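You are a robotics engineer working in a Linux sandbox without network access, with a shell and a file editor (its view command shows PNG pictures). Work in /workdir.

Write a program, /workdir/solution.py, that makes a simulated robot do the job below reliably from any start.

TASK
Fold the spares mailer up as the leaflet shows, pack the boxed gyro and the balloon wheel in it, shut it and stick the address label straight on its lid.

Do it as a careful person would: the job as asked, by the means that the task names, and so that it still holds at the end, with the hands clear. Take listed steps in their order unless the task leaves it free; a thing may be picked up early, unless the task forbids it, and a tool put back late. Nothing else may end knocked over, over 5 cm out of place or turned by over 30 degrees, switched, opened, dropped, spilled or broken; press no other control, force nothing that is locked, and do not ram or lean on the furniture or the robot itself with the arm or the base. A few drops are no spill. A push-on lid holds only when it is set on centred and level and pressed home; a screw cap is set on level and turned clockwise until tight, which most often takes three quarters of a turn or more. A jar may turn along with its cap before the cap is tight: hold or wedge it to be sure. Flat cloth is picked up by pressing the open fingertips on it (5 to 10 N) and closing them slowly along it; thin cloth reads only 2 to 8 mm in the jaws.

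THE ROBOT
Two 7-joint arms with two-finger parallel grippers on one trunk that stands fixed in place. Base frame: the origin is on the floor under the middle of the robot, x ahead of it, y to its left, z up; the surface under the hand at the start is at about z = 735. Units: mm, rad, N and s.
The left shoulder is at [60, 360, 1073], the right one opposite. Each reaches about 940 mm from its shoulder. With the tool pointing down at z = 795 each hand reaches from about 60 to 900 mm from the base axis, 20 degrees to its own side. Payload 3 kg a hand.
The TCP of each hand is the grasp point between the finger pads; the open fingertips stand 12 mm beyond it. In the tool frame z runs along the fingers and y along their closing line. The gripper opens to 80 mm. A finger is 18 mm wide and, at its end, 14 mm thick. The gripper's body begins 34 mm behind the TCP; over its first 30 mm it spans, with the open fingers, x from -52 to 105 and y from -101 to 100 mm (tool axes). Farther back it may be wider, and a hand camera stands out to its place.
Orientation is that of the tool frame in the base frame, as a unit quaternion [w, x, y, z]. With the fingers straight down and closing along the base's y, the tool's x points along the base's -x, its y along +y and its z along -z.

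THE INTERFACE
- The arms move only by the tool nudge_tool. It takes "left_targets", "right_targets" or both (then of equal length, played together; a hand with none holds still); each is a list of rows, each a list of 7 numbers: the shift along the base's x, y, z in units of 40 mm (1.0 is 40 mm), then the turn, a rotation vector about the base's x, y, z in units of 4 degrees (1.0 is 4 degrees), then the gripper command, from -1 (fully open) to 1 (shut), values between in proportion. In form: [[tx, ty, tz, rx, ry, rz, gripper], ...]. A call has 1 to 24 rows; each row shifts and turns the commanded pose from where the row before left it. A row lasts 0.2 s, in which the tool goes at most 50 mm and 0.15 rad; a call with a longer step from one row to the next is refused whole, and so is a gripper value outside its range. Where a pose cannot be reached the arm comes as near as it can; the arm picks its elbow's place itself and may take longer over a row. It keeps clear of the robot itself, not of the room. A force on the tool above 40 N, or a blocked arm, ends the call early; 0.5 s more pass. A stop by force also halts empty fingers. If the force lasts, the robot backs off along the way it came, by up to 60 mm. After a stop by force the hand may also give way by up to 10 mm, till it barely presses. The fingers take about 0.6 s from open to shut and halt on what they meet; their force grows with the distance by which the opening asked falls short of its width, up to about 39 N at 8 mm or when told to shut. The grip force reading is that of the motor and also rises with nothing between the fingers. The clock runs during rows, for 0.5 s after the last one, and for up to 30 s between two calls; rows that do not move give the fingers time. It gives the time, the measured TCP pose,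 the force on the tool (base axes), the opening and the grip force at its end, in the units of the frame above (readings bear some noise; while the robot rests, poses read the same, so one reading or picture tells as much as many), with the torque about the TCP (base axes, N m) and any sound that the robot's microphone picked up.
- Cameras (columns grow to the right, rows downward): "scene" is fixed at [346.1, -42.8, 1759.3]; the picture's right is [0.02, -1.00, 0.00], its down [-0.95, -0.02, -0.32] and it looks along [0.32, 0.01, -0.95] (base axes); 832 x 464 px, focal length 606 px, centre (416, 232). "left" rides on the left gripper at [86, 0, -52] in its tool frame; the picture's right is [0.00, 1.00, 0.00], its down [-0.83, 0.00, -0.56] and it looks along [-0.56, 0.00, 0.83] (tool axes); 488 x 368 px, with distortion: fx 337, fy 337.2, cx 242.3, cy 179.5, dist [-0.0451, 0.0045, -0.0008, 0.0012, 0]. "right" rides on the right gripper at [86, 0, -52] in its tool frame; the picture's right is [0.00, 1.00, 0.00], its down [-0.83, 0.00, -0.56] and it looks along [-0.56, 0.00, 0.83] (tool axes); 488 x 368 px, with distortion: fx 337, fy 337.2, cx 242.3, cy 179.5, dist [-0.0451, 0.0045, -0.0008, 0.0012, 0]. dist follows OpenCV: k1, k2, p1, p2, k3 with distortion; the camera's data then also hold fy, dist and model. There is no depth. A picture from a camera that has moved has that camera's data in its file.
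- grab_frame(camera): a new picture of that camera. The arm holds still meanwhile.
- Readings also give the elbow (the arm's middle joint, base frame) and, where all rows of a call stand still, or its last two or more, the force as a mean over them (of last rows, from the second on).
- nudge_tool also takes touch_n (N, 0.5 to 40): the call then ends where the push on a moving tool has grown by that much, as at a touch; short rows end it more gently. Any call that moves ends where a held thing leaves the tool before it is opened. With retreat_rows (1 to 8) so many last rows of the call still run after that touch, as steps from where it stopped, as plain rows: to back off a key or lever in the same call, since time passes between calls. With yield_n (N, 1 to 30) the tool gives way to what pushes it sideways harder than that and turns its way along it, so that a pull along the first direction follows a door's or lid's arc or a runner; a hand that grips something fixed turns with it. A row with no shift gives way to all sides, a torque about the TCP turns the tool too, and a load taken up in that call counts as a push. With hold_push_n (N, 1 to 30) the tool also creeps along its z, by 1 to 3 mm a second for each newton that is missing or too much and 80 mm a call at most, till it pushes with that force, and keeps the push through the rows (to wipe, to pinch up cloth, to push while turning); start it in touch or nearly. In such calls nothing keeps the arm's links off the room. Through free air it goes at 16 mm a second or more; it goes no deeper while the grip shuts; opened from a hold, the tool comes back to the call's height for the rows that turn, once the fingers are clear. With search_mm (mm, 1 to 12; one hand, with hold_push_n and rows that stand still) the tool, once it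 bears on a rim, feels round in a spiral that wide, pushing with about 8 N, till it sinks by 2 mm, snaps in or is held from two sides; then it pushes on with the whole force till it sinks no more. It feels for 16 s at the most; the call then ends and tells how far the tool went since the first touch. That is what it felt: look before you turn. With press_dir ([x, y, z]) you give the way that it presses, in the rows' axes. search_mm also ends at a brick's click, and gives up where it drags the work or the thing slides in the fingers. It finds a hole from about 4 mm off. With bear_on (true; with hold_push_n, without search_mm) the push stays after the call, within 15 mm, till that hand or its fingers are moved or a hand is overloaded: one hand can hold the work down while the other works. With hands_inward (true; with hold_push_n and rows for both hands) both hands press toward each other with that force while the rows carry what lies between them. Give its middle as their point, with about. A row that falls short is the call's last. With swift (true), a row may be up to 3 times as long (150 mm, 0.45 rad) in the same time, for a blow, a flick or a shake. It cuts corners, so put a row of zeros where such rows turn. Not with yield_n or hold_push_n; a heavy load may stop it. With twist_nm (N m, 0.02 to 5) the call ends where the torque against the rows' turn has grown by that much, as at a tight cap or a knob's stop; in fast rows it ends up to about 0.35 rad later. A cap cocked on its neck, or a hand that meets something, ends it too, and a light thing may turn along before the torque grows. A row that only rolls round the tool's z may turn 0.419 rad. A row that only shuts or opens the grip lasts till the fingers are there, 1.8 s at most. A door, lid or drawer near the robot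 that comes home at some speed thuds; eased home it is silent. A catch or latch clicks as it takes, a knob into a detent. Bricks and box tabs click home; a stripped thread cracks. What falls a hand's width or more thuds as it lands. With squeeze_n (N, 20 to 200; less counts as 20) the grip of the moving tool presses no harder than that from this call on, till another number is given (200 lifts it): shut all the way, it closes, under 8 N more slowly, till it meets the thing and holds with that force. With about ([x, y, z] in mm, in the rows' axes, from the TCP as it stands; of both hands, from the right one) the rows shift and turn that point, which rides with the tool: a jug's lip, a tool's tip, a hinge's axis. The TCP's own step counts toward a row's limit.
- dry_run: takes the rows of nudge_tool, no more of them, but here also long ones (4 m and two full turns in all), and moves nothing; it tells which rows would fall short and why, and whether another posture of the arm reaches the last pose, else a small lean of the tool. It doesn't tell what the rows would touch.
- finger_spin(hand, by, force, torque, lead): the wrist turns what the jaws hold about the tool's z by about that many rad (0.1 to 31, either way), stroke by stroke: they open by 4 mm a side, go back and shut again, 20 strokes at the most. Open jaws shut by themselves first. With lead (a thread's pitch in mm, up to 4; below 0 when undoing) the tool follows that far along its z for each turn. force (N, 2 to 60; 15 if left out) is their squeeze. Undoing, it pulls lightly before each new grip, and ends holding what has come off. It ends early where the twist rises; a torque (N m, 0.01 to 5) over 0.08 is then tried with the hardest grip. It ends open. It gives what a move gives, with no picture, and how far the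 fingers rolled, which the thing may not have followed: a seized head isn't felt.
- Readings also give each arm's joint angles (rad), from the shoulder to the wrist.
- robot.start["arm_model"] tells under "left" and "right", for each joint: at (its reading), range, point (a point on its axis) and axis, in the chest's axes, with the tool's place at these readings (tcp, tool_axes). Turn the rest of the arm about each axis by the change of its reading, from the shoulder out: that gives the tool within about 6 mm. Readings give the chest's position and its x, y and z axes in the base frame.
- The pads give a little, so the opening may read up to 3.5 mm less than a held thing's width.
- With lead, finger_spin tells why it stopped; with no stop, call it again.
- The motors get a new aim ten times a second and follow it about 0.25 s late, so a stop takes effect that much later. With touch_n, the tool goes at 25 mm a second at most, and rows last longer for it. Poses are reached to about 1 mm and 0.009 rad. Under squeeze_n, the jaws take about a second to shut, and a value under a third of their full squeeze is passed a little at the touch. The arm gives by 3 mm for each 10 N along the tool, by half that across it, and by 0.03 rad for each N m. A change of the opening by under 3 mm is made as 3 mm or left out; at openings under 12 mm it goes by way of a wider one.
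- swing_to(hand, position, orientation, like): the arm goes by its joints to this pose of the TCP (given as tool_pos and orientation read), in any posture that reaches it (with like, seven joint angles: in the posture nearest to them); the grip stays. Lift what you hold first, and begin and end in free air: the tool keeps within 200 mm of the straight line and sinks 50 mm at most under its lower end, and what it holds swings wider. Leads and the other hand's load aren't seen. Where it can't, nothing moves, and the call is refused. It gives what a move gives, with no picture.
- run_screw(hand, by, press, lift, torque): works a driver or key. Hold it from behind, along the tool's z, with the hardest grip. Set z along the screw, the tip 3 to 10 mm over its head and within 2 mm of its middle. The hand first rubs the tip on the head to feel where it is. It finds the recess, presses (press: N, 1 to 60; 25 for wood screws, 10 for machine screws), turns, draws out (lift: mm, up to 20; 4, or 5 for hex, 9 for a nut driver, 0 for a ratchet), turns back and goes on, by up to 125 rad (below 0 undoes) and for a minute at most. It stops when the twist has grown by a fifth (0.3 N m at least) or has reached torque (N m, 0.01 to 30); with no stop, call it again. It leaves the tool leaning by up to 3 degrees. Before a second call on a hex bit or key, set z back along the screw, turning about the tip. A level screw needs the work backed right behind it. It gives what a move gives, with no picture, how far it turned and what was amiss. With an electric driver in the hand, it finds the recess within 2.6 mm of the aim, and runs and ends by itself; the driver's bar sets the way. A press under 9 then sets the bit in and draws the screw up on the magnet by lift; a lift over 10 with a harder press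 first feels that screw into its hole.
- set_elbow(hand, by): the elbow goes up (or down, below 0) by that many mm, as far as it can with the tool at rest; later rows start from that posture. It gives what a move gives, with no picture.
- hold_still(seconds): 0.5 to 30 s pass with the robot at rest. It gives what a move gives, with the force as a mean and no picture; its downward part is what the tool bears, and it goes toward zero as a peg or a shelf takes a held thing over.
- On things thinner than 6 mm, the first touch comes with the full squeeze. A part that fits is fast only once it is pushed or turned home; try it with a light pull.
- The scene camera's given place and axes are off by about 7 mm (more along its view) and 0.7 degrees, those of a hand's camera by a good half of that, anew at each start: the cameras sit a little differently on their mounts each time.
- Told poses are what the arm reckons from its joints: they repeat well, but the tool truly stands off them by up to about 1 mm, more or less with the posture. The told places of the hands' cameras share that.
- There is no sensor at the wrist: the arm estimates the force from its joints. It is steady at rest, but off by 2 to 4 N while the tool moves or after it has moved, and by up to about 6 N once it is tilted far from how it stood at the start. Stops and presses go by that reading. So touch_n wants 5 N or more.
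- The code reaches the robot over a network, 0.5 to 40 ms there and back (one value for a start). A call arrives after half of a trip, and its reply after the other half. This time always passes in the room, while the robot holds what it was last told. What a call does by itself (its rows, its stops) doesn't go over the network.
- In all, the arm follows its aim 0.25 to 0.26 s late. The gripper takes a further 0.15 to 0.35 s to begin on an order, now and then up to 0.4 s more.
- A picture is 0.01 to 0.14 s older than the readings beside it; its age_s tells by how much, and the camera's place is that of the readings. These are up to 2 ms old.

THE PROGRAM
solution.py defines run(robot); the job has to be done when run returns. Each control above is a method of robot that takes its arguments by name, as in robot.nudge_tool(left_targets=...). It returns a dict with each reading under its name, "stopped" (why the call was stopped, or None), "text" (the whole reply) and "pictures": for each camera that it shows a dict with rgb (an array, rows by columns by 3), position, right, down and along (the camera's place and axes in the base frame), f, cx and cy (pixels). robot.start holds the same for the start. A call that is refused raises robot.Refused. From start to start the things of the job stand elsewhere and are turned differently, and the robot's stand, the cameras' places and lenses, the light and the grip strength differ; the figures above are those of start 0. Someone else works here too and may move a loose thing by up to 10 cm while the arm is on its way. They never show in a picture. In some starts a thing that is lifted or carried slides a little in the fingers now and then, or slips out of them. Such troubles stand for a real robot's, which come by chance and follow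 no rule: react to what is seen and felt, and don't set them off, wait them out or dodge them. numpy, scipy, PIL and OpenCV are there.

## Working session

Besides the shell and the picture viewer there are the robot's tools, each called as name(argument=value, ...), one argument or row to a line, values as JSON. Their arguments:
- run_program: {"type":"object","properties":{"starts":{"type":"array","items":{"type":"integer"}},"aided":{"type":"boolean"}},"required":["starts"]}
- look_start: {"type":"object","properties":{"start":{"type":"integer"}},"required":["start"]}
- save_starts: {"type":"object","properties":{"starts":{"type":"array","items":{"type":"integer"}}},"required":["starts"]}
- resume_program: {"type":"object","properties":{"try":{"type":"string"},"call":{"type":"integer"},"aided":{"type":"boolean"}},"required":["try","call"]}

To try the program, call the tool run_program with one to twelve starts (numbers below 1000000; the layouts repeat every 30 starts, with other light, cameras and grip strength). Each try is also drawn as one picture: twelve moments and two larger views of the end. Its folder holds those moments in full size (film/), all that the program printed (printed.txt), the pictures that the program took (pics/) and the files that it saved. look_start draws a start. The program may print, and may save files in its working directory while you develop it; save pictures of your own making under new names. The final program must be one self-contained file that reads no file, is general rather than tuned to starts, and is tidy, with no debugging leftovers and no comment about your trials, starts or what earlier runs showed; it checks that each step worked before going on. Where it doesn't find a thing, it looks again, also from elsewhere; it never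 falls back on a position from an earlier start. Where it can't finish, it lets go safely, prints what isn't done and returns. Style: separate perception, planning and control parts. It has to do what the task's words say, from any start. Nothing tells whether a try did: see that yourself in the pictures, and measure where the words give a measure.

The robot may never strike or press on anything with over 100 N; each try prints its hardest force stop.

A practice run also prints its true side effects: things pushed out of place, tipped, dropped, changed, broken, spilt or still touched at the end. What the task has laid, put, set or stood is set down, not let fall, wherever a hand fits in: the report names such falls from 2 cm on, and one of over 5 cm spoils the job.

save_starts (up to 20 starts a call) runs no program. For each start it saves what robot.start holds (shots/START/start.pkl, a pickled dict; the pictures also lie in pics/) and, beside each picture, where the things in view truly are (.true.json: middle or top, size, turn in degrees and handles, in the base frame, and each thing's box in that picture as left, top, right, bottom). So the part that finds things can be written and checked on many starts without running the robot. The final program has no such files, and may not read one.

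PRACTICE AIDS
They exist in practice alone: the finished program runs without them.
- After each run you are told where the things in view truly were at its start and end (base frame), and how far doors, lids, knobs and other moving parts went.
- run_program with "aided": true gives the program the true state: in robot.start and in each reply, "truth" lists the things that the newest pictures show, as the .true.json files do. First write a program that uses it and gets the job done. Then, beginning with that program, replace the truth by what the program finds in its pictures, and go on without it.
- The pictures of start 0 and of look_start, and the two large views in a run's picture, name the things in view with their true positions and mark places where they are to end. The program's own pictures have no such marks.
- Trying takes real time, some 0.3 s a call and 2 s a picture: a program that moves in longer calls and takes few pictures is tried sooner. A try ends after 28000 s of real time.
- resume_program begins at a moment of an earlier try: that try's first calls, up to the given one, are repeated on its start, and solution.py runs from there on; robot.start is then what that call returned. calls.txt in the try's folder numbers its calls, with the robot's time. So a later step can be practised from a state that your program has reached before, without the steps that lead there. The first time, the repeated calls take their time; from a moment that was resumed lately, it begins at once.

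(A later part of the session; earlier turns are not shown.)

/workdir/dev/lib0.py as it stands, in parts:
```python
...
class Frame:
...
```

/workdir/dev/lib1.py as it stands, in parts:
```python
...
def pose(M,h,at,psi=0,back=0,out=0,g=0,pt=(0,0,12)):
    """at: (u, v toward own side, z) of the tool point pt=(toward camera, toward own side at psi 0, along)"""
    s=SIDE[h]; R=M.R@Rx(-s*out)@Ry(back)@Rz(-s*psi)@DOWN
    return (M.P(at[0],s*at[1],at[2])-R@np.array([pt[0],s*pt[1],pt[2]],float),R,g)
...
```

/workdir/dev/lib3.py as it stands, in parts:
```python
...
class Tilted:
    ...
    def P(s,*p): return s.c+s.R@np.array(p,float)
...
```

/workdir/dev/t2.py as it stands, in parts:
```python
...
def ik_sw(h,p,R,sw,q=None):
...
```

```bash
cd /workdir && cat dev/lib2.py dev/lib3.py
```

```text
def overfold(A,M,back,front,uh=-48,goal=150):
    Hd=lambda z:pose(M,front,(uh,0,z),0,-20,0,80,(7,0,12))
    def B(u,z,lean,psi=180,v=99,out=10): return pose(M,back,(u,v,z),psi,lean,out,80,(-9,46,12))
    duo(A,{front:[Hd(20),Hd(6)],back:[B(228,170,0,160,105),B(228,40,0,160,105)]})
    via(A,front,Hd(-9),step=2); st(A,'hold')
    def at(a,r=46): return B(56.5+r*cosd(a)+1.5*sind(a),r*sind(a)-1.5*cosd(a),25,180,np.interp(a,(100,125),(99,78)),np.interp(a,(105,135),(10,2)))
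    via(A,back,B(195,35,5,170),B(150,35,18),B(100,42,25),at(80),at(90),step=22); st(A,'b90')
    via(A,back,at(100),at(110),at(120),at(135),step=6); st(A,'b135')
    for a in range(145,181,5):
        via(A,back,at(a),step=3); hold(A,1); st(A,'b%d'%a)
        if (ang(A,'back wall') or 0)>goal-2 or np.linalg.norm(A.last[back+'_wrist_force'])>27: break
    hold(A,9); st(A,'dwell')
    via(A,back,at(135),at(125),at(110),at(95),step=12);via(A,back,B(110,50,20),B(160,80,10),step=20); st(A,'free')
def fp_at(M,h,a,g=44,v=80): return pose(M,h,(-56.5-57.5*cosd(a),v,57.5*sind(a)),90,-24,0,g,(0,-g/2,0))
def fgrip(M,h,z,g,v=80): return pose(M,h,(-56.5+z*0.03,v,z),90,2,0,g)
def shift(P,M,h,d): return (P[0]+M.R@np.array([d[0],SIDE[h]*d[1],d[2]]),P[1],P[2])
def swap1(A,M,back,front):
    f=fp_at(M,front,0)
    duo(A,{back:[pose(M,back,(175,160,260),180,0,0,80),pose(M,back,(100,190,250),90,0,0,80),pose(M,back,(-10,150,220),-12,0,0,80),pose(M,back,(-10,100,120),-12,0,0,80)],
           front:[pose(M,front,(-50,10,30),0,-20,0,80),pose(M,front,(-110,80,60),20,-24,0,44),shift(f,M,front,(-15,0,60)),shift(f,M,front,(-8,0,30))]})
def pinch_f(A,M,h):
    via(A,h,shift(fp_at(M,h,0),M,h,(-6,0,0)))
    via(A,h,*[fp_at(M,h,a) for a in (0,5,10,20,30,45,60,70)],step=8); st(A,'f70')
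    via(A,h,fgrip(M,h,30,44),step=8); via(A,h,fgrip(M,h,30,0)); st(A,'pinch')
    via(A,h,fgrip(M,h,26,0),step=2); st(A,'press')
def be1_at(M,h,u,v,g=80,up=0): return pose(M,h,(u,v,np.interp(u,(30,97),(22,30))),90,np.interp(u,(50,97),(0,-11)),30,g,(0,g/2,12+up))
def be_at(M,h,e,r=42,z=None):
    z=z or np.interp(e,(20,70,100,150),(34,32,22,12)); lean=np.interp(e,(20,90),(-30,-22))
    along=np.interp(e,(70,95),(0,12))
    return pose(M,h,(58-r*sind(e)+1.5*cosd(e),95+r*cosd(e)+1.5*sind(e),z+(12-along)*0.85),0,lean,0,80,(np.interp(e,(80,100),(9,-9)),-53,along))
def fe_at(M,h,e,r=35):
    return pose(M,h,(-56.5+r*sind(e)-1.5*cosd(e),95+r*cosd(e)+1.5*sind(e),25),0,np.interp(e,(70,110),(-8,4)),0,80,(np.interp(e,(80,100),(-9,9)),-53,12))
def ears(A,M,h,top=158):
    via(A,h,be1_at(M,h,97,150,80,70),be1_at(M,h,97,138),step=30); st(A,'be1 in')
    via(A,h,be1_at(M,h,55,137),be1_at(M,h,55,137,50),be1_at(M,h,55,137,50),be1_at(M,h,55,137,50),be1_at(M,h,20,134,50),step=15); st(A,'be1')
    b=be_at(M,h,8)
    via(A,h,be1_at(M,h,35,137,50),be1_at(M,h,40,150,50,45),shift(b,M,h,(-25,40,25)),shift(b,M,h,(0,25,0)),b,step=30); st(A,'be in')
    via(A,h,*[be_at(M,h,e) for e in (25,40,55,70,80,90,100)],step=20); st(A,'be100')
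    via(A,h,*[be_at(M,h,e) for e in np.linspace(100,top,6)[1:]],step=8); st(A,'be'); hold(A,6); st(A,'dwell')
    ears2(A,M,h,top)
def ears2(A,M,h,top=158):
    via(A,h,*[be_at(M,h,e,z=12) for e in (140,125,110,95)],shift(be_at(M,h,95,z=12),M,h,(-5,25,0)),step=12); st(A,'be free')
    via(A,h,shift(be_at(M,h,70),M,h,(-10,40,10))); ears3(A,M,h,top)
def ears3(A,M,h,top=158):
    via(A,h,shift(fe_at(M,h,0),M,h,(40,35,55)))
    via(A,h,shift(fe_at(M,h,0),M,h,(20,35,0)),shift(fe_at(M,h,0),M,h,(-8,35,0)),shift(fe_at(M,h,0),M,h,(-8,0,0)),step=30)
    via(A,h,*[fe_at(M,h,e) for e in np.linspace(0,top,13)],step=20); st(A,'fe'); hold(A,6); st(A,'dwell')
    via(A,h,*[fe_at(M,h,e) for e in (140,125,110,95,80,70)],shift(fe_at(M,h,70),M,h,(10,30,10)),step=20); st(A,'fe free')
def base_hold(A,M,h,v0=85):
    Hd=lambda z:pose(M,h,(-10,v0,z),-12,0,0,80)
    via(A,h,Hd(40),Hd(5)); via(A,h,Hd(-11),step=2.5); st(A,'hold')
def roll_wall(A,M,h):
    via(A,h,*[w_at(M,h,95+46*cosd(a),61+46*sind(a),25,np.interp(a,(130,165),(80,60))) for a in (105,120,135,150,165)],w_at(M,h,50,59,25,55,0),step=10); st(A,'r180')
    via(A,h,w_at(M,h,53,38,20,49.5,0),w_at(M,h,68,24,8,32,0),step=5); st(A,'r240')
    via(A,h,w_at(M,h,80,22,0,20,0),w_at(M,h,87,22,0,14,0),step=3); st(A,'r270')
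    W=lambda z,g:pose(M,h,(0,94.5,z),0,0,0,g)
    for z in (14,10,7,4):
        via(A,h,W(z,14),step=1.5); st(A,'z%d'%z)
        if A.last[h+'_wrist_force'][2]>27 or A.last.get('sound'): break
    via(A,h,W(z,0)); hold(A,1); st(A,'shut'); print(A.last[h+'_gripper_width'])
    via(A,h,W(z,30)); st(A,'open')
    via(A,h,W(30,80),W(90,80)); st(A,'up'); snap(A,h)
def raise_wall(A,M,h):
    W=lambda v,z,l,g=0:w_at(M,h,v,z,l,g)
    via(A,h,W(160,70,0),W(227,60,0),W(227,4,0))
    via(A,h,W(227,-2,0),W(217,-2,0),step=1.7)
    via(A,h,W(216.5,3,0),W(215,10,8),W(212.5,19,16),W(207,29,22),W(200,36,25),W(178,38,25),W(170,52,25),step=5); st(A,'w52')
    via(A,h,W(158,70,25),W(140,86,25),W(120,97,25),step=10)
    via(A,h,W(120,97,25,80),W(97,103,25,80),step=8); st(A,'w90')
def nudge_b(A,M,h):
    T=lambda u,z:pose(M,h,(u,93,z),0,-15,0,0,(9,0,12))
    via(A,h,T(34,80),T(39,64)); via(A,h,T(38,56.5),T(26,51.5),T(22,51.5),step=2); st(A,'nudged')
    via(A,h,T(21,62),step=4); via(A,h,T(0,85)); st(A,'off')
def roll_wall(A,M,h):
    via(A,h,*[w_at(M,h,95+46*cosd(a),61+46*sind(a),25,np.interp(a,(130,165),(80,60))) for a in (105,120,135,150,165)],w_at(M,h,50,59,25,55,0),step=10); st(A,'r180')
    via(A,h,w_at(M,h,53,38,20,49.5,0),w_at(M,h,68,24,8,32,0),step=5); st(A,'r240'); lock(A,M,h)
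def lock(A,M,h):
    W=lambda z,g,v=94.5:pose(M,h,(0,v,z),0,0,0,g)
    via(A,h,W(20,22,90),step=2); via(A,h,W(20,0,93),W(20,0)); hold(A,1.5); st(A,'pinch %.1f'%A.last[h+'_gripper_width'])
    via(A,h,W(4,0),step=1.7); st(A,'press')
    via(A,h,W(4,30)); st(A,'open')
    via(A,h,W(0,30),step=1.5); st(A,'home')
    via(A,h,W(25,30),W(70,60)); st(A,'up')
def take_f(A,M,h,v=68):
    via(A,h,pose(M,h,(-15,130,95),0,0,0,40),pose(M,h,(-60,140,95),90,0,0,40),fgrip(M,h,80,40,v),fgrip(M,h,30,40,v))
    via(A,h,fgrip(M,h,30,0,v)); st(A,'take f')
def leave_f(A,M,h,v=80):
    via(A,h,fgrip(M,h,27,40,v)); via(A,h,fgrip(M,h,80,40,v),pose(M,h,(-50,190,90),90,0,25,80))
def lock(A,M,h):
    W=lambda z,g,v=94.5:pose(M,h,(0,v,z),0,0,0,g)
    via(A,h,W(22,22,90),step=2); via(A,h,W(22,0,93),W(22,0)); hold(A,1.0); st(A,'pinch %.1f'%A.last[h+'_gripper_width'])
    via(A,h,W(13,0),step=1.7); st(A,'press')
    via(A,h,W(13,30)); st(A,'open')
    via(A,h,W(1,30),step=1.7); st(A,'home')
    via(A,h,W(25,30),W(70,60)); st(A,'up')
def elbow_out(A,h,psi=0):
    A.last=A.r.swing_to(hand=h,position=[float(x) for x in A.p[h]],orientation=m2q(A.R[h]),like=[-0.25,0.8,0.8,2.1,-0.95,0.65,0.85-math.radians(psi)])
    A.sync(h); print('elbow',h,A.last[h+'_elbow'],A.last[h+'_joint angles'],A.last['clock'],A.last['stopped'])
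def el(A): print('   elbows',[(A.last[h+'_elbow'],A.last[h+'_joint angles']) for h in HANDS])
def lock(A,M,h):
    W=lambda z,g,v=94.5:pose(M,h,(0,v,z),0,0,0,g)
    Z=lambda t:st(A,'%s w%.1f z%.1f'%(t,A.last[h+'_gripper_width'],A.last[h+'_tool_pos'][2]-12-748.5))
    via(A,h,W(24,22,90),step=2); via(A,h,W(24,0,93),W(24,0)); Z('pinch')
    via(A,h,W(24,30,90)); via(A,h,W(3,30,90),step=1.7); hold(A,2); Z('crease')
    via(A,h,W(14.5,30,90),step=3); via(A,h,W(14.5,20,92),W(14.5,0),W(14.5,0),W(14.5,0),W(14.5,0)); Z('pinch')
    via(A,h,W(4,0),step=1.7); Z('press')
    via(A,h,W(4,30)); Z('open')
    via(A,h,W(2,30),step=1.7); Z('home')
    via(A,h,W(25,30),W(70,60)); st(A,'up')
def angs(A,*names): return ' '.join('%s=%s'%(n.split()[-2] if ' ' in n else n,ang(A,n)) for n in names)
def lock(A,M,h):
    W=lambda z,g,v=94.5:pose(M,h,(0,v,z),0,0,0,g)
    Z=lambda t:print('%s w%.1f z%.1f'%(t,A.last[h+'_gripper_width'],A.last[h+'_tool_pos'][2]-12-748.5),angs(A,h+' outer wall',h+' wall top',h+' inner wall'),fs(A))
    via(A,h,W(24,22,90),step=2); via(A,h,W(24,0,93),W(24,0)); Z('pinch')
    v=SIDE[h]*(M.R.T@(A.meas(h)[0]-M.c))[1]; print('v',v)
    K=lambda z,out:pose(M,h,(0,v,z),0,0,out,36,(0,-13,-34))
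    via(A,h,W(24,36),W(24,36),W(24,36),K(68,15),step=10); via(A,h,K(54,15),step=1.7); Z('crease')
    for o in (10,6,3,1,-1,-3,-5):
        via(A,h,K(54,o),turn=1.5); Z('o%d'%o)
    via(A,h,K(49,-1),step=1.7); Z('home')
    via(A,h,W(25,36),W(70,60)); st(A,'up')
def lock(A,M,h):
    W=lambda z,g,v=94.5:pose(M,h,(0,v,z),0,0,0,g)
    via(A,h,W(24,22,90),step=2); via(A,h,W(24,0,93),W(24,0)); st(A,'pinch')
    v=SIDE[h]*(M.R.T@(A.meas(h)[0]-M.c))[1]
    K=lambda z,out:pose(M,h,(0,v,z),0,0,out,36,(0,-13,-34))
    via(A,h,W(24,36),W(24,36),W(24,36),K(68,15),step=10); via(A,h,K(54,15),K(54,-13),step=1.7,turn=1.5); st(A,'swept')
    via(A,h,K(54,-1),K(49,-1),step=1.7,turn=3); st(A,'home')
    via(A,h,W(25,36),W(70,60)); st(A,'up')
def pack(A,M,name,v,tip,width):
    h='left'; t=T0[name]; psi=0
    if name=='boxed gyro': psi=(-t['yaw']+45)%180-45
    G=Frame(t['centre'],0); P=lambda z,g:pose(G,h,(0,0,z),psi,0,0,g)
    via(A,h,P(110,80),P(30,80)); via(A,h,P(tip,80),step=12); via(A,h,P(tip,0),squeeze_n=20); hold(A,.5); print(name,A.last[h+'_gripper_width'],A.last[h+'_finger_force'])
    Q=lambda z,g=0:pose(M,h,(1,v,z),0,0,0,g)
    via(A,h,P(110,0),pose(M,h,(-10,170,110),0,0,0,0),Q(100),Q(40),step=30); via(A,h,Q(15.5),step=5); st(A,'down %.1f'%A.last[h+'_gripper_width'])
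    via(A,h,Q(15.5,width+9)); via(A,h,Q(100,width+9),pose(M,h,(-10,170,110),0,0,0,80)); print(things(A.last).get(name))
class Tilted:
    def __init__(s,M,alpha): s.c=M.P(56.5,0,57.5); s.R=M.R@Ry(alpha-90)
    def P(s,*p): return s.c+s.R@np.array(p,float)
def tuck_grip(M,h,alpha,g,up=0,v=40): return pose(M,h,(56.5-110*cosd(alpha),v,57.5+110*sind(alpha)+22+up),90,0,0,g)
def wing_at(L,h,w,dv=0,dd=0):
    r=np.interp(w,(0,45,80,100,170),(35,35,44,33,30)); k=np.interp(w,(80,100),(14,0))
    d=r*sind(w)-1.5*cosd(w)+dd; g=66 if w<=100 else 2*d-3
    return pose(L,h,(-d,87+r*cosd(w)+1.5*sind(w)+dv,np.interp(w,(30,110),(72,56))),90,0,np.interp(w,(20,110),(48,66)),g,(-9,-g/2-k,12))
def wing_grip(L,h,g,v=57): return pose(L,h,(-1.5,v,56),90,0,66,g,(-9,0,12))
def fold_wing(A,L,h):
    via(A,h,wing_at(L,h,0,45,-22),wing_at(L,h,0,0,-22),step=30); st(A,'behind')
    via(A,h,*[wing_at(L,h,w) for w in (0,15,30,45,60,80,100)],step=14); st(A,'w100')
    via(A,h,*[wing_at(L,h,w) for w in (110,120,130,140,150,160)],step=8); st(A,'w160')
    via(A,h,wing_grip(L,h,0),squeeze_n=200); st(A,'pinched %.1f'%A.last[h+'_gripper_width'])
def leave_wing(A,L,h):
    via(A,h,*[wing_at(L,h,w) for w in (160,145,130,115,100)],wing_at(L,h,100,25),step=8); st(A,'left wing')
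def tuck_at(M,h,alpha,t,r=35,g=70,lean=0):
    a=alpha-t; k=np.interp(a,(-10,10),(0,14))
    apex=np.array([56.5-110*cosd(alpha),57.5+110*sind(alpha)])
    c=apex+r*np.array([-cosd(a),sind(a)])+1.5*np.array([sind(a),cosd(a)])
    return pose(M,h,(c[0],25,c[1]),90,lean,0,g,(0,-g/2-k,12))
def v_grip(M,h,alpha,t,r,lean=0,slack=0):
    a=alpha-t; apex=np.array([56.5-110*cosd(alpha),57.5+110*sind(alpha)])
    c=apex+r*np.array([-cosd(a),sind(a)])+1.5*np.array([sind(a),cosd(a)])
    n=np.array([sind(alpha),cosd(alpha)]); e=np.array([cosd(lean),-sind(lean)])
    g=((apex-c)@n+1.5)/(e@n)+slack
    return pose(M,h,(c[0],25,c[1]),90,lean,0,g,(0,-g/2,12))
def side_press(M,h,depth): return pose(M,h,(0,99.5-depth*0.27,59.5-depth),90,0,38,70,(-2,0,12))
def swing(A,h,P,like=None):
    kw=dict(like=like) if like else {}
    A.last=A.r.swing_to(hand=h,position=[float(x) for x in P[0]],orientation=m2q(P[1]),**kw); A.sync(h); print('swing',h,A.last[h+'_elbow'],A.last[h+'_joint angles'],A.last['clock'],A.last['stopped'],A.p[h]-P[0])
```

```bash
cd /workdir && for r in 046 051 052 053 054; do echo "=== $r"; d=$(ls -d runs/${r}_*); sed -n '/^def run(robot)/,$p' $d/solution.py; done; ls runs | tail -60 | tr '\n' ' '
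```

```text
=== 046
def run(robot):
    A=Arms(robot); M=mframe(robot.start)
    N='right'; F='left'; A.g[F]=0
    try:
        via(A,N,pose(M,N,(-10,170,170),0,0,0,40)); elbow_out(A,N)
        take_f(A,M,N); el(A); leave_f(A,M,F); via(A,F,pose(M,F,(-20,200,150),90,0,0,80)); elbow_out(A,F,90)
        M.c=M.P(0,-22,0); via(A,N,fgrip(M,N,30.5,0,68),step=8); via(A,N,fgrip(M,N,26,0,68),step=1.7); st(A,'moved'); M=mframe(A.last)
        ears(A,M,F); el(A); nudge_b(A,M,F)
        raise_wall(A,M,F); el(A); roll_wall(A,M,F); el(A)
        robot.grab_frame(camera=F)
    except RuntimeError as e: st(A,'ERR')
=== 051
def run(robot):
    A=Arms(robot); M=Frame((593,-22),-4)
    N='right'; h='left'; A.g[N]=0; A.g[h]=36
    W=lambda z,g,v=94.5:pose(M,h,(0,v,z),0,0,0,g)
    Z=lambda t:print('%s w%.1f z%.1f'%(t,A.last[h+'_gripper_width'],A.last[h+'_tool_pos'][2]-12-748.5),angs(A,h+' outer wall',h+' wall top',h+' inner wall'),fs(A),A.last[h+'_moment'])
    K=lambda z,out:pose(M,h,(0,95.73,z),0,0,out,36,(0,-13,-34))
    A.p[h],A.R[h],_=K(54,-5)
    try:
        for o in (-6.5,-8,-9.5,-11,-12.5,-14,-16):
            via(A,h,K(54,o),turn=1.5); Z('o%d'%o)
        via(A,h,K(54,-2),turn=2); Z('back')
        via(A,h,K(49,-1),step=1.7); Z('home')
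        via(A,h,W(25,36),W(70,60)); st(A,'up')
    except RuntimeError as e: st(A,'ERR')
=== 052
def run(robot):
    A=Arms(robot); M=Frame((593,-20.5),-4)
    N='right'; F='left'; A.g[N]=0
    try:
        via(A,N,fgrip(M,N,30,40,68)); via(A,N,fgrip(M,N,90,40,68),pose(M,N,(-50,260,200),90,0,0,80)); st(A,'left F'); M=mframe(A.last)
        via(A,F,pose(M,F,(-10,170,110),0,0,0,80))
        pack(A,M,'boxed gyro',-36,5.5,45); pack(A,M,'balloon wheel',36,3.5,52); st(A,'packed'); M=mframe(A.last)
        robot.grab_frame(camera='scene')
        H2=N; H1=F; al=95; L=Tilted(M,al)
        duo(A,{H1:[pose(M,H1,(30,230,150),45,0,20,66),wing_at(L,H1,0,60,-22)],H2:[pose(M,H2,(30,150,250),90,0,0,80),tuck_grip(M,H2,113,80,50)]})
        via(A,H2,tuck_grip(M,H2,113,80),step=20); via(A,H2,tuck_grip(M,H2,113,0),squeeze_n=200); st(A,'tuck %.1f'%A.last[H2+'_gripper_width'])
        via(A,H2,*[tuck_grip(M,H2,a,0) for a in (107,101,al)],step=8); st(A,'upright'); el(A)
        fold_wing(A,L,H1); el(A)
        robot.grab_frame(camera='scene')
    except RuntimeError as e: st(A,'ERR')
=== 053
def run(robot):
    A=Arms(robot); M=Frame((592,-20.5),-4)
    H2='right'; H1='left'; A.g[H1]=A.g[H2]=0; al=95; L=Tilted(M,al)
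    try:
        via(A,H2,tuck_grip(M,H2,al,60)); via(A,H1,shift(wing_grip(L,H1,0),L,H1,(0,0,-6)),step=2); st(A,'down')
        via(A,H2,tuck_grip(M,H2,al,60,50),pose(M,H2,(70,170,235),90,0,20,66),wing_at(L,H2,0,65,-22)); el(A)
        fold_wing(A,L,H2); hold(A,5); leave_wing(A,L,H2)
        via(A,H2,wing_at(L,H2,100,70),pose(M,H2,(75,150,240),90,0,15,70),shift(tuck_at(M,H2,al,0),M,H2,(15,40,45)),shift(tuck_at(M,H2,al,0),M,H2,(15,0,0))); st(A,'behind tuck'); el(A)
        via(A,H2,*[tuck_at(M,H2,al,t) for t in (0,20,40,60,75,90,105,112)],step=12); st(A,'t112')
        via(A,H2,*[v_grip(M,H2,al,112,35,0,s) for s in (30,22,14,6,2)],step=6); st(A,'V')
        leave_wing(A,L,H1)
        via(A,H1,wing_at(L,H1,100,45),side_press(M,H1,-35),side_press(M,H1,-8),step=25); via(A,H1,side_press(M,H1,9),step=1.8); st(A,'side'); el(A)
        for a,r,ln in ((85,35,-2),(75,35,-5),(65,35,-10),(55,35,-15),(47,35,-18),(40,35,-20),(34,34,-21),(29,33,-22),(25,30,-22),(21,27,-22)):
            via(A,H2,v_grip(M,H2,a,112,r,ln),step=8); st(A,'a%d'%a)
        robot.grab_frame(camera=H2)
    except RuntimeError as e: st(A,'ERR')
=== 054
def run(robot):
    A=Arms(robot); M=Frame((597.3,-25),-1)
    H2='right'; H1='left'; A.g[H1]=70; A.g[H2]=37
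    try:
        for a,t,r,ln in ((85,110,35,-2),(65,110,35,-10),(47,112,35,-18),(40,114,35,-20),(34,116,34,-21),(29,116,33,-22),(25,116,30,-22),(21,114,27,-22)):
            via(A,H2,v_grip(M,H2,a,t,r,ln),step=8); st(A,'a%d'%a)
        def lid_at(a,s,ln,g): return pose(M,H2,(56.5-s*cosd(a)+1.5*sind(a),25,57.5+s*sind(a)+1.5*cosd(a)),90,ln,0,g,(0,g/2,12))
        via(A,H2,lid_at(21,76,-15,70),step=6); st(A,'open')
        for a in (15,10,5,0,-3):
            via(A,H2,lid_at(a,76,-5,76),step=3); st(A,'a%d'%a)
        hold(A,3); via(A,H2,lid_at(10,76,-5,76),lid_at(30,76,-5,76),step=5); st(A,'released'); hold(A,3); st(A,'rest')
        via(A,H1,side_press(M,H1,-40),step=10); via(A,H2,pose(M,H2,(0,150,200),90,0,0,80)); st(A,'free')
        robot.grab_frame(camera=H2)
    except RuntimeError as e: st(A,'ERR')
002_start1 005_start0 006_start4 007_start0 008_start4 009_start4 010_start4 011_start4 012_start4 013_start4 014_start4 015_start4 016_start4 017_start4 018_start4 019_start4 020_start4 021_start4 022_start4 023_start4 024_start0 025_start0 026_start0 027_start0 028_start0 029_start0 030_start0 031_start0 032_start0 033_start0 034_start0 035_start0 036_start0 037_start0 038_start0 039_start0 040_start0 041_start0 042_start0 043_start0 044_start0 045_start0 046_start0 047_start0 048_start0 049_start0 050_start0 051_start0 052_start0 053_start0 054_start0 
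```

```bash
cd /workdir && cat dev/model.py dev/chk.py dev/t1.py dev/t2.py dev/t3.py dev/cam.py dev/mont.py; ls runs/054_start0 runs/054_start0/film
```

```text
import numpy as np, cv2, pickle, math
from scipy.spatial import ConvexHull, cKDTree
from scipy.spatial.transform import Rotation as Rot
from lib0 import Rx,Ry,Rz,DOWN,rv
AM=pickle.load(open('/workdir/shots/0/start.pkl','rb'))['arm_model']
CH=np.array([0,0,1073.])
def fk(h,q):
    m=AM[h];R=np.eye(3);t=np.zeros(3);ax=[];pt=[]
    for i in range(7):
        a=np.array(m['axis'][i]);a=a/np.linalg.norm(a);p=np.array(m['point'][i])
        ax.append(R@a);pt.append(R@p+t+CH)
        Q=Rot.from_rotvec(a*(q[i]-m['at'][i])).as_matrix()
        t=R@(p-Q@p)+t;R=R@Q
    return R@np.array(m['tcp'])+t+CH,R@np.array(m['tool_axes']).T,np.array(ax),np.array(pt)
def ik(h,p,R,q=None,it=60):
    m=AM[h];lo,hi=np.array(m['range']).T;q=np.array(m['at'] if q is None else q,float)
    for k in range(it):
        P,Q,ax,pt=fk(h,q)
        e=np.r_[(p-P)/300,Rot.from_matrix(R@Q.T).as_rotvec()]
        J=np.r_[np.cross(ax,P-pt).T/300,ax.T]
        Ji=J.T@np.linalg.inv(J@J.T+1e-3*np.eye(6))
        g=-0.1*np.array([0,0,1,0,0,0,0])*q+0.3*(np.maximum(0,lo+0.3-q)-np.maximum(0,q-hi+0.3))
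        d=Ji@e+(np.eye(7)-Ji@J)@g*(k<it-8)
        q=np.clip(q+d*min(1,0.3/(np.abs(d).max()+1e-9)),lo,hi)
    P,Q,ax,pt=fk(h,q)
    return q,np.linalg.norm(p-P)+300*Rot.from_matrix(R@Q.T).magnitude(),np.minimum(q-lo,hi-q)
def box(x,y,z): return np.array([[a,b,c] for a in x for b in y for c in z],float)
def cyl(a,b,r,n=12):
    a,b=np.array(a,float),np.array(b,float);d=(b-a)/np.linalg.norm(b-a);e=np.cross(d,[0.3,0.5,0.8]);e/=np.linalg.norm(e);f=np.cross(d,e)
    return np.array([c+r*(e*math.cos(t)+f*math.sin(t)) for c in (a,b) for t in np.arange(n)*2*math.pi/n])
def hand_parts(g):
    P={}
    for s,n in ((1,'+'),(-1,'-')):
        o=g/2
        P['tip'+n]=box((-9,9),(s*o,s*(o+14)),(-6,12))
        P['fin'+n]=np.r_[box((-9,9),(s*(o+9),s*(o+14)),(-6,)),box((-11,11),(s*(o+10),s*(o+26)),(-23,-34))]
    P['body']=np.r_[box((-19,19),(-95,95),(-34,)),box((-23,23),(-101,101),(-46,-100)),box((-31,31),(-35,35),(-75,-100)),box((-20,20),(-92,92),(-112,))]
    P['block']=box((-52,-28),(-18,18),(-83,-45))
    P['cam']=np.array([[x,y,z] for x,z in ((94,-47),(111,-68),(92,-81),(73,-61)) for y in (-14,14)],float)
    P['brk']=cyl((25,0,-94),(85,0,-70),5,6)
    P['l7']=cyl((0,0,-100),(0,0,-200),45)
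    P['grip']=box((-25,25),(30,92),(-160,-112))
    P['cable']=box((-8,8),(-100,-40),(-128,-100))
    return P
def hand(p,R,g,h=None,q=None):
    P={k:v@R.T+p for k,v in hand_parts(g).items()}
    if h is not None:
        _,_,ax,pt=fk(h,q)
        w=pt[5];top=p-R[:,2]*210
        P['l6']=cyl(p-R[:,2]*200,p-R[:,2]*262,48)
        P['wrist']=cyl(w-ax[5]*50,w+ax[5]*50,52)
        d=(pt[4]-pt[3]);P['fore']=cyl(w,pt[3],55)
    return P
def extr(poly): return np.array([[u,v,z] for u,v in poly for z in (-1.5,1.5)],float)
def mir(poly): return poly+[(u,-v) for u,v in poly[::-1]]
def hinge(pv,ax,a):
    R=rv(ax,a) if abs(a)>1e-9 else np.eye(3);pv=np.array(pv,float);T=np.eye(4);T[:3,:3]=R;T[:3,3]=pv-R@pv;return T
def mailer(**a):
    g=lambda k:a.get(k,0);T={'base':hinge((56.5,0,0),(0,1,0),g('pitch'))@hinge((0,98*np.sign(g('roll')),0),(-1,0,0),g('roll'))};S={'base':mir([(-56.5,98),(56.5,98)])}
    T['F']=T['base']@hinge((-56.5,0,0),(0,1,0),g('F'));S['F']=mir([(-56.5,96),(-114,96)])
    T['B']=T['base']@hinge((56.5,0,0),(0,-1,0),g('B'));S['B']=mir([(56.5,96),(114,96)])
    T['lid']=T['B']@hinge((114,0,0),(0,-1,0),g('lid'));S['lid']=mir([(114,87),(224,87)])
    T['tuck']=T['lid']@hinge((224,0,0),(0,-1,0),g('tuck'));S['tuck']=mir([(224,83),(260,83),(272,77),(278,62)])
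    for s,n in ((1,'L'),(-1,'R')):
        H=lambda v,k:hinge((0,s*v,0),(s,0,0),g(n+k))
        for w,t in (('F',-1),('B',1)):
            T[n+w+'e']=T[w]@H(95,w+'e');S[n+w+'e']=[(t*u,s*v) for u,v in ((59,95),(59,145),(63,149),(97,149),(111,125),(113,95))]
        T[n+'o']=T['base']@H(98,'o');S[n+'o']=[(-58,s*98),(58,s*98),(58,s*156),(-58,s*156)]
        T[n+'t']=T[n+'o']@H(156,'t');S[n+'t']=[(-54,s*156),(54,s*156),(54,s*163),(-54,s*163)]
        T[n+'i']=T[n+'t']@H(163,'i');S[n+'i']=[(-54,s*163),(54,s*163),(51,s*220),(-51,s*220)]
        T[n+'w']=T['lid']@H(87,'w');S[n+'w']=[(u,s*v) for u,v in ((117,87),(120,101),(130,114),(145,127),(164,137),(197,137),(217,87))]
    return {k:extr(S[k])@T[k][:3,:3].T+T[k][:3,3] for k in S},T
def room(du=0):
    return {'board':box((-117+du,283+du),(-450,450),(-13.5,-1.5)),'table':box((-127+du,500),(-600,600),(-40,-13.5)),
            'feeder':box((65+du,183+du),(-405,-285),(-1.5,73.5)),'label':box((41+du,131+du),(-378,-312),(73.4,74))}
def gap(A,B):
    """separating-axis clearance of two convex point sets (lower bound; negative = overlap)"""
    if (A.min(0)-B.max(0)).max()>25 or (B.min(0)-A.max(0)).max()>25: return 25
    D=(A[:,None]-B[None]).reshape(-1,3);return float(ConvexHull(D).equations[:,3].max())
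def clear(A,B,lim=8,skip=()):
    out=[(round(gap(a,b),1),i,j) for i,a in A.items() for j,b in B.items() if not any((i.startswith(s) and j==t) for s,t in skip)]
    return sorted(o for o in out if o[0]<lim)
def draw(groups,view,size=(520,420),scale=1.1,centre=(0,0,70)):
    az,el=view;a,e=math.radians(az),math.radians(el)
    d=np.array([math.cos(a)*math.cos(e),math.sin(a)*math.cos(e),-math.sin(e)]);r=np.array([math.sin(a),-math.cos(a),0]);dn=np.cross(d,r)
    W,H=size;im=np.full((H,W,3),255,np.uint8);Z=np.full((H,W),1e9);ID=np.zeros((H,W),int);k=0
    for P,col in groups:
        for V in P.values():
            k+=1;S=(V-centre)@np.array([r,dn,d]).T*scale+[W/2,H/2,0];hl=ConvexHull(S)
            for tri,eq in zip(hl.simplices,hl.equations):
                if eq[2]>-1e-3: continue
                m=np.zeros((H,W),np.uint8);cv2.fillConvexPoly(m,np.round(S[tri,:2]*8).astype(np.int32),1,8,3);y,x=np.nonzero(m)
                z=np.clip(-(eq[0]*x+eq[1]*y+eq[3])/eq[2],S[tri,2].min(),S[tri,2].max());ok=z<Z[y,x]
                Z[y[ok],x[ok]]=z[ok];ID[y[ok],x[ok]]=k;im[y[ok],x[ok]]=np.array(col)*(0.65-0.3*eq[2]-0.12*eq[1]).clip(0,1)
    im[1:,1:][(ID[1:,1:]!=ID[:-1,1:])|(ID[1:,1:]!=ID[1:,:-1])]=0
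    return im
from model import *
exec(open('/workdir/dev/lib0.py').read()); exec(open('/workdir/dev/lib1.py').read()); exec(open('/workdir/dev/lib2.py').read()); exec(open('/workdir/dev/lib3.py').read())
M0=Frame((0,0),0); M0.c[:]=0
def hp(h,P,c=None):
    if c is None: return hand(*P)
    C=np.array([c[0],c[1],748.5]); q=None
    q0=np.array(AM[h]['at']); R0=fk(h,q0)[1]
    q=None
    for t in np.linspace(0.1,1,10):
        rot=Rot.from_matrix(P[1]@DOWN.T).as_rotvec()
        if rot[2]*SIDE[h]>2.2: rot=rot*(1-2*np.pi/np.linalg.norm(rot))
        q,e,m=ik(h,P[0]+C,Rot.from_rotvec(rot*t).as_matrix()@DOWN,q,it=25)
    print('ik err %.0f margin %.2f q%d'%(e,m.min(),m.argmin()+1))
    return {k:v-C for k,v in hand(P[0]+C,P[1],P[2],h,q).items()}
def show(scenes,views=((0,35),(90,5)),out='../tmp/b.png',**kw):
    rows=[np.hstack([draw(g,v,**kw) for v in views]) for g in scenes]
    cv2.imwrite(out,np.vstack(rows)[...,::-1])
CARD=(210,170,120);LC=(200,200,255);RC=(255,200,200)
from chk import *
h='right';o='left'
al=95; L=Tilted(M0,al)
base=dict(F=90,B=90,lid=90-al,**{s+k:90 for s in 'LR' for k in ('Fe','Be','o','t','i')})
R=room(24); R['feeder']=R['feeder']+[0,60,0]; R['label']=R['label']+[0,60,0]
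def c(tag,P,H=None,**a):
    m=mailer(**{**base,**a})[0]; hh=hand(*P)
    print(tag,'g%.0f'%P[2],[(float(x),i,j) for x,i,j in clear(hh,{**m,**R},9)][:7],[(float(x),i,j) for x,i,j in clear(hh,H,25)][:2] if H else '')
H=hand(*tuck_grip(M0,o,al,3))
c('tuckgrip',tuck_grip(M0,o,al,3),tuck=5)
for w in (0,30,60,80,100,120,140,160): c('w%d'%w,wing_at(L,h,w),H,Rw=w)
c('grip',wing_grip(L,h,6),H,Rw=176)
H=hand(*wing_grip(L,o,6))
for t in (0,30,60,90,105,112): c('t%d'%t,tuck_at(M0,h,al,t),H,tuck=t,Rw=100,Lw=176)
c('H1 vs tuck',wing_grip(L,o,6),tuck=115,Lw=176)
for w in (130,100): c('H1 leave',wing_at(L,o,w),tuck=115,Lw=w)
H=hand(*side_press(M0,o,0))
for a,r,ln in ((95,35,0),(75,35,-5),(55,35,-15),(40,35,-20),(29,33,-22),(22,27,-22)): c('v%d'%a,v_grip(M0,h,a,112,r,ln),H,lid=90-a,tuck=112,Rw=100,Lw=100)
for a in (95,60,30,0): c('side',side_press(M0,o,0),lid=90-a,tuck=90,Lw=100)
from chk import *
np.set_printoptions(precision=2,suppress=True)
print(np.array(AM['left']['range']).T); print(np.array(AM['left']['point'])); print(np.array(AM['left']['axis'])); print(AM['left']['at'])
def swivel(h,q):
    _,_,ax,pt=fk(h,q); S=pt[1];E=pt[3];W=pt[5]; d=(W-S)/np.linalg.norm(W-S)
    up=np.array([0,0,1.]);up-=d*(up@d);up/=np.linalg.norm(up); o=np.cross(up,d)*SIDE[h]
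    return math.degrees(math.atan2((E-S)@o,(E-S)@up)),E
def ik_sw(h,p,R,sw,q=None):
    q=np.array(AM[h]['at'] if q is None else q,float)
    for k in range(80):
        P,Q,ax,pt=fk(h,q); s0=swivel(h,q)[0]
        e=np.r_[(p-P)/300,Rot.from_matrix(R@Q.T).as_rotvec(),math.radians(sw-s0)]
        if np.abs(e).max()<1e-4: break
        J=np.r_[np.cross(ax,P-pt).T/300,ax.T,[[math.radians(swivel(h,q+np.eye(7)[i]*1e-4)[0]-s0)/1e-4 for i in range(7)]]]
        d=J.T@np.linalg.solve(J@J.T+1e-4*np.eye(7),e); q=q+d*min(1,0.3/np.abs(d).max())
    return q,np.abs(e).max()
if __name__=='__main__':
    print(swivel('left',[0.78, 0.653, -0.272, 2.204, 0.391, -0.044, 0.129]),swivel('right',[0.883, 0.534, -0.332, 2.182, 0.38, 0.504, -1.244]))
    for c in ((594,-22),(540,-140),(540,90)):
        M=Frame(c,0); h='left'
        for name,P in (('be40',be_at(M,h,40)),('be150',be_at(M,h,150)),('fgrip',fgrip(M,h,30,0)),('fp',fp_at(M,h,0)),('w227',w_at(M,h,227,4,0,0)),('w50',w_at(M,h,50,59,25,55,0))):
            for sw in (-25,0,25,45):
                q,e=ik_sw(h,P[0],P[1],sw); lo,hi=np.array(AM[h]['range']).T; m=np.minimum(q-lo,hi-q)
                print(c,name,sw,q,'e%.3f'%e,'m %.2f q%d'%(m.min(),m.argmin()+1),swivel(h,q)[1].round())
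from t2 import *
h='right'
def show(name,P):
    for sw in (20,40,60,80):
        q,e=ik_sw(h,P[0],P[1],sw,[-0.5,0.8,1.0,2.3,-1.8,0.7,0.3]); lo,hi=np.array(AM[h]['range']).T; m=np.minimum(q-lo,hi-q)
        print(name,sw,q,'e%.3f'%e,'m %.2f q%d'%(m.min(),m.argmin()+1),swivel(h,q)[1].round())
print(np.array(AM[h]['range']).T)
for c in ((662,-350),(602,-489),(602,-249)): show('pick%s'%(c,),pose(Frame(c,0),h,(14,0,73),90,-60,0,30))
for c in ((589,-48),(530,-160),(530,75)): show('put%s'%(c,),pose(Frame(c,0),h,(-35,0,73),90,-50,0,30))
import numpy as np, cv2
def project(c,P):
    d=np.asarray(P,float)-c['position']
    z=d@c['along'];x=d@c['right']/z;y=d@c['down']/z
    if c.get('dist') is not None:
        k1,k2,p1,p2,k3=c['dist'];r2=np.minimum(x*x+y*y,2.5);k=1+k1*r2+k2*r2**2+k3*r2**3
        x,y=x*k+2*p1*x*y+p2*(r2+2*x*x),y*k+p1*(r2+2*y*y)+2*p2*x*y
    u=np.stack([c['cx']+c['f']*x,c['cy']+c.get('fy',c['f'])*y],-1)
    u[z<1]=-1e4
    return u
def rectify(c,x0,x1,y0,y1,z,s):
    X,Y=np.meshgrid(np.arange(x1,x0,-1/s),np.arange(y1,y0,-1/s),indexing='ij')
    u=project(c,np.stack([X,Y,X*0+z],-1)).astype(np.float32)
    return cv2.remap(c['rgb'],u[...,0],u[...,1],cv2.INTER_CUBIC)
import json,glob
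def load(png):
    j=json.load(open(png[:-4]+'.json')); j=j.get('camera',j) if isinstance(j.get('camera'),dict) else j
    c={k:(np.array(v,float) if k in('position','right','down','along') else v) for k,v in j.items()}
    c['rgb']=cv2.imread(png)[...,::-1].copy(); return c
import sys,cv2,numpy as np
# usage: mont.py out cols scale files...
out,cols,sc=sys.argv[1],int(sys.argv[2]),float(sys.argv[3])
ims=[]
for f in sys.argv[4:]:
    im=cv2.imread(f); im=cv2.resize(im,None,fx=sc,fy=sc,interpolation=cv2.INTER_CUBIC if sc>1 else cv2.INTER_AREA)
    cv2.putText(im,f.split('/')[-1][:-4],(5,18),0,0.6,(0,255,255),2); ims.append(im)
H=max(i.shape[0] for i in ims);W=max(i.shape[1] for i in ims)
ims=[np.pad(i,((0,H-i.shape[0]),(0,W-i.shape[1]),(0,0))) for i in ims]
while len(ims)%cols: ims.append(ims[0]*0)
cv2.imwrite(out,np.vstack([np.hstack(ims[i:i+cols]) for i in range(0,len(ims),cols)]))
runs/054_start0:
calls.txt
film
film.png
pics
printed.txt
solution.py

runs/054_start0/film:
00_341s.png
01_341s.png
02_360s.png
03_360s.png
04_360s.png
05_379s.png
06_379s.png
07_400s.png
08_400s.png
09_400s.png
10_407s.png
11_407s.png
```

View /workdir/start0/pics/000_scene.png

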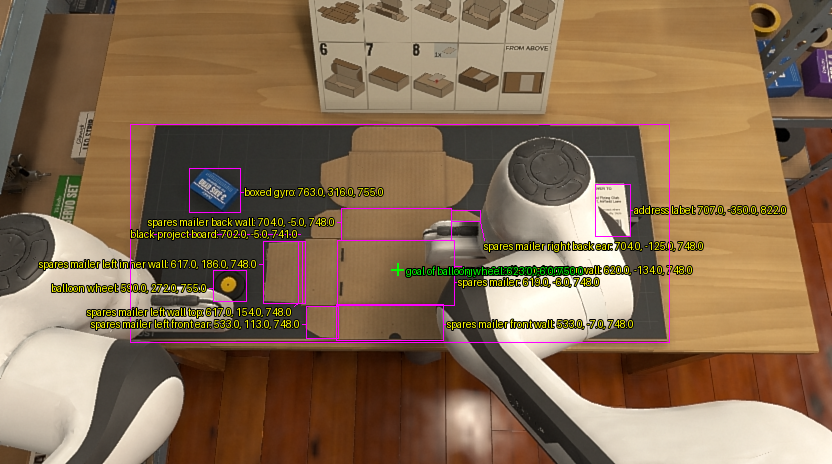

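```bash
cd /workdir/dev && cat > t3.py <<'E'
from t2 import *
h='right'
lo,hi=np.array(AM[h]['range']).T
def best(P):
    out=[]
    for q0 in ([-0.5,0.8,1.0,2.3,-1.8,0.7,0.3],[0.3,0.5,0.1,2.3,0,-0.1,-1.2]):
        r=[]
        for sw in (-20,0,20,40,60,80):
            q,e=ik_sw(h,P[0],P[1],sw,q0); m=np.minimum(q-lo,hi-q)
            r.append('%5.2f/%d'%(m.min(),m.argmin()+1) if e<1e-3 else '   x   ')
        out.append(' '.join(r))
    return ' | '.join(out)
for c in ((662,-350),(602,-489),(602,-249)):
  for back in (-60,-45):
    for yaw in (-20,0,20,40):
        print(c,back,yaw,best(pose(Frame(c,yaw),h,(14,0,73),90,back,0,30)))
E
time python t3.py
```

```text
[[-2.86 -1.73 -2.86  0.1  -2.86 -0.58 -3.65]
 [ 2.86  1.73  2.86  3.04  2.86  3.12  2.08]]
[[ 60.  360.    0. ]
 [ 60.  360.    0. ]
 [-35.8 369.1 301. ]
 [ 40.8 351.4 325.9]
 [393.4 280.8 168.1]
 [393.4 280.8 168.1]
 [480.  264.5  61.2]]
[[ 0.    0.   -1.  ]
 [ 0.09  1.    0.  ]
 [ 0.3  -0.03 -0.95]
 [ 0.21  0.98  0.04]
 [-0.8   0.15  0.59]
 [ 0.19  0.98  0.  ]
 [-0.   -0.    1.  ]]
[0.0946, -0.30962, 0.12566, 2.5035, 0.04555, 0.94475, 0.18989]
(662, -350) -60 -20  0.28/5  0.34/5  0.32/5  0.26/5  0.15/5  0.02/5 | -0.26/6 -0.39/6 -0.53/6 -0.67/6 -0.79/6 -0.89/6
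(662, -350) -60 0 -0.35/5 -0.25/5 -0.15/5 -0.08/5 -0.05/5 -0.04/5 | -0.43/6 -0.43/6 -0.44/6 -0.48/6 -0.53/6 -0.59/6
(662, -350) -60 20 -0.84/5 -0.85/5 -0.78/5 -0.57/5 -0.21/5  0.10/5 | -0.52/6 -0.39/6 -0.28/6 -0.20/6 -0.16/6 -0.19/6
(662, -350) -60 40 -1.26/5 -1.37/5 -1.47/5 -1.53/5    x     0.12/2 | -0.58/6 -0.35/6 -0.11/6  0.13/6  0.29/6 -0.44/7
(662, -350) -45 -20  0.29/5  0.60/5  0.64/5  0.60/5  0.51/5  0.26/2 |  0.09/6 -0.02/6 -0.21/6 -0.42/6 -0.61/6 -0.79/6
(662, -350) -45 0 -0.76/5 -0.23/5  0.25/5  0.41/5  0.44/5  0.23/2 | -0.07/6 -0.04/6 -0.09/6 -0.21/6 -0.37/6 -0.54/6
(662, -350) -45 20 -1.17/5 -1.10/5 -0.71/5  0.34/5  0.51/2  0.20/2 | -0.20/6 -0.02/6  0.07/6  0.07/6 -0.06/6 -0.25/6
(662, -350) -45 40 -1.49/5 -1.62/5  0.20/6  0.47/6  0.47/2  0.18/2 | -0.32/6 -0.07/6  0.20/6  0.40/6 -0.91/7 -0.86/7
(602, -489) -60 -20 -0.18/5 -0.09/5 -0.04/5 -0.02/5 -0.04/5 -0.08/5 | -0.49/6 -0.53/6 -0.58/6 -0.64/6 -0.70/6 -0.76/6
(602, -489) -60 0 -0.68/5 -0.66/5 -0.58/5 -0.42/5 -0.22/5 -0.04/5 | -0.60/6 -0.51/6 -0.43/6 -0.38/6 -0.36/6 -0.37/6
(602, -489) -60 20 -1.12/5 -1.20/5 -1.23/5 -1.15/5 -0.60/5  0.15/2 | -0.63/6 -0.42/6 -0.21/6 -0.03/6  0.09/6  0.08/6
(602, -489) -60 40 -1.51/5 -1.67/5 -1.85/5 -2.09/5 -0.14/5  0.18/2 | -0.69/6 -0.43/6 -0.16/6  0.06/6 -0.15/7    x   
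(602, -489) -45 -20 -0.50/5 -0.00/5  0.29/5  0.39/5  0.39/5  0.26/2 | -0.12/6 -0.13/6 -0.21/6 -0.35/6 -0.51/6 -0.68/6
(602, -489) -45 0 -0.99/5 -0.82/5 -0.33/5  0.21/5  0.42/5  0.24/2 | -0.25/6 -0.12/6 -0.07/6 -0.10/6 -0.21/6 -0.38/6
(602, -489) -45 20 -1.35/5 -1.40/5 -1.37/5  0.21/5  0.50/2  0.21/2 | -0.34/6 -0.09/6  0.13/6  0.22/6  0.06/7 -0.40/7
(602, -489) -45 40 -1.67/5 -1.85/5  0.04/6  0.07/7  0.52/2  0.21/2 | -0.45/6 -0.19/6  0.04/6  0.07/7    x    -1.48/7
(602, -249) -60 -20  0.59/7  0.59/5  0.52/5  0.41/5  0.26/5  0.07/5 | -0.24/6 -0.44/6 -0.64/6 -0.83/6 -0.99/6 -1.11/6
(602, -249) -60 0 -0.03/5  0.05/5  0.08/5  0.06/5  0.01/5 -0.07/5 | -0.46/6 -0.52/6 -0.60/6 -0.69/6 -0.78/6 -0.85/6
(602, -249) -60 20 -0.56/5 -0.52/5 -0.43/5 -0.31/5 -0.18/5 -0.07/5 | -0.59/6 -0.53/6 -0.49/6 -0.46/6 -0.46/6 -0.49/6
(602, -249) -60 40 -1.01/5 -1.07/5 -1.06/5 -0.92/5 -0.42/5  0.17/2 | -0.64/6 -0.45/6 -0.27/6 -0.12/6 -0.03/6 -0.04/6
(602, -249) -45 -20  0.71/5  0.78/4  0.73/4  0.67/5  0.55/5  0.28/2 |  0.11/6 -0.09/6 -0.33/6 -0.57/6 -0.79/6 -0.98/6
(602, -249) -45 0 -0.31/5  0.18/5  0.39/5  0.44/5  0.41/5  0.27/2 | -0.09/6 -0.13/6 -0.24/6 -0.40/6 -0.58/6 -0.75/6
(602, -249) -45 20 -0.88/5 -0.63/5 -0.13/5  0.24/5  0.38/5  0.24/2 | -0.23/6 -0.14/6 -0.12/6 -0.17/6 -0.30/6 -0.47/6
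(602, -249) -45 40 -1.26/5 -1.27/5 -1.12/5  0.12/5  0.52/2  0.21/2 | -0.32/6 -0.10/6  0.07/6  0.13/6  0.04/6 -0.19/7
real	0m4.060s
user	0m4.141s
sys	0m0.048s
```

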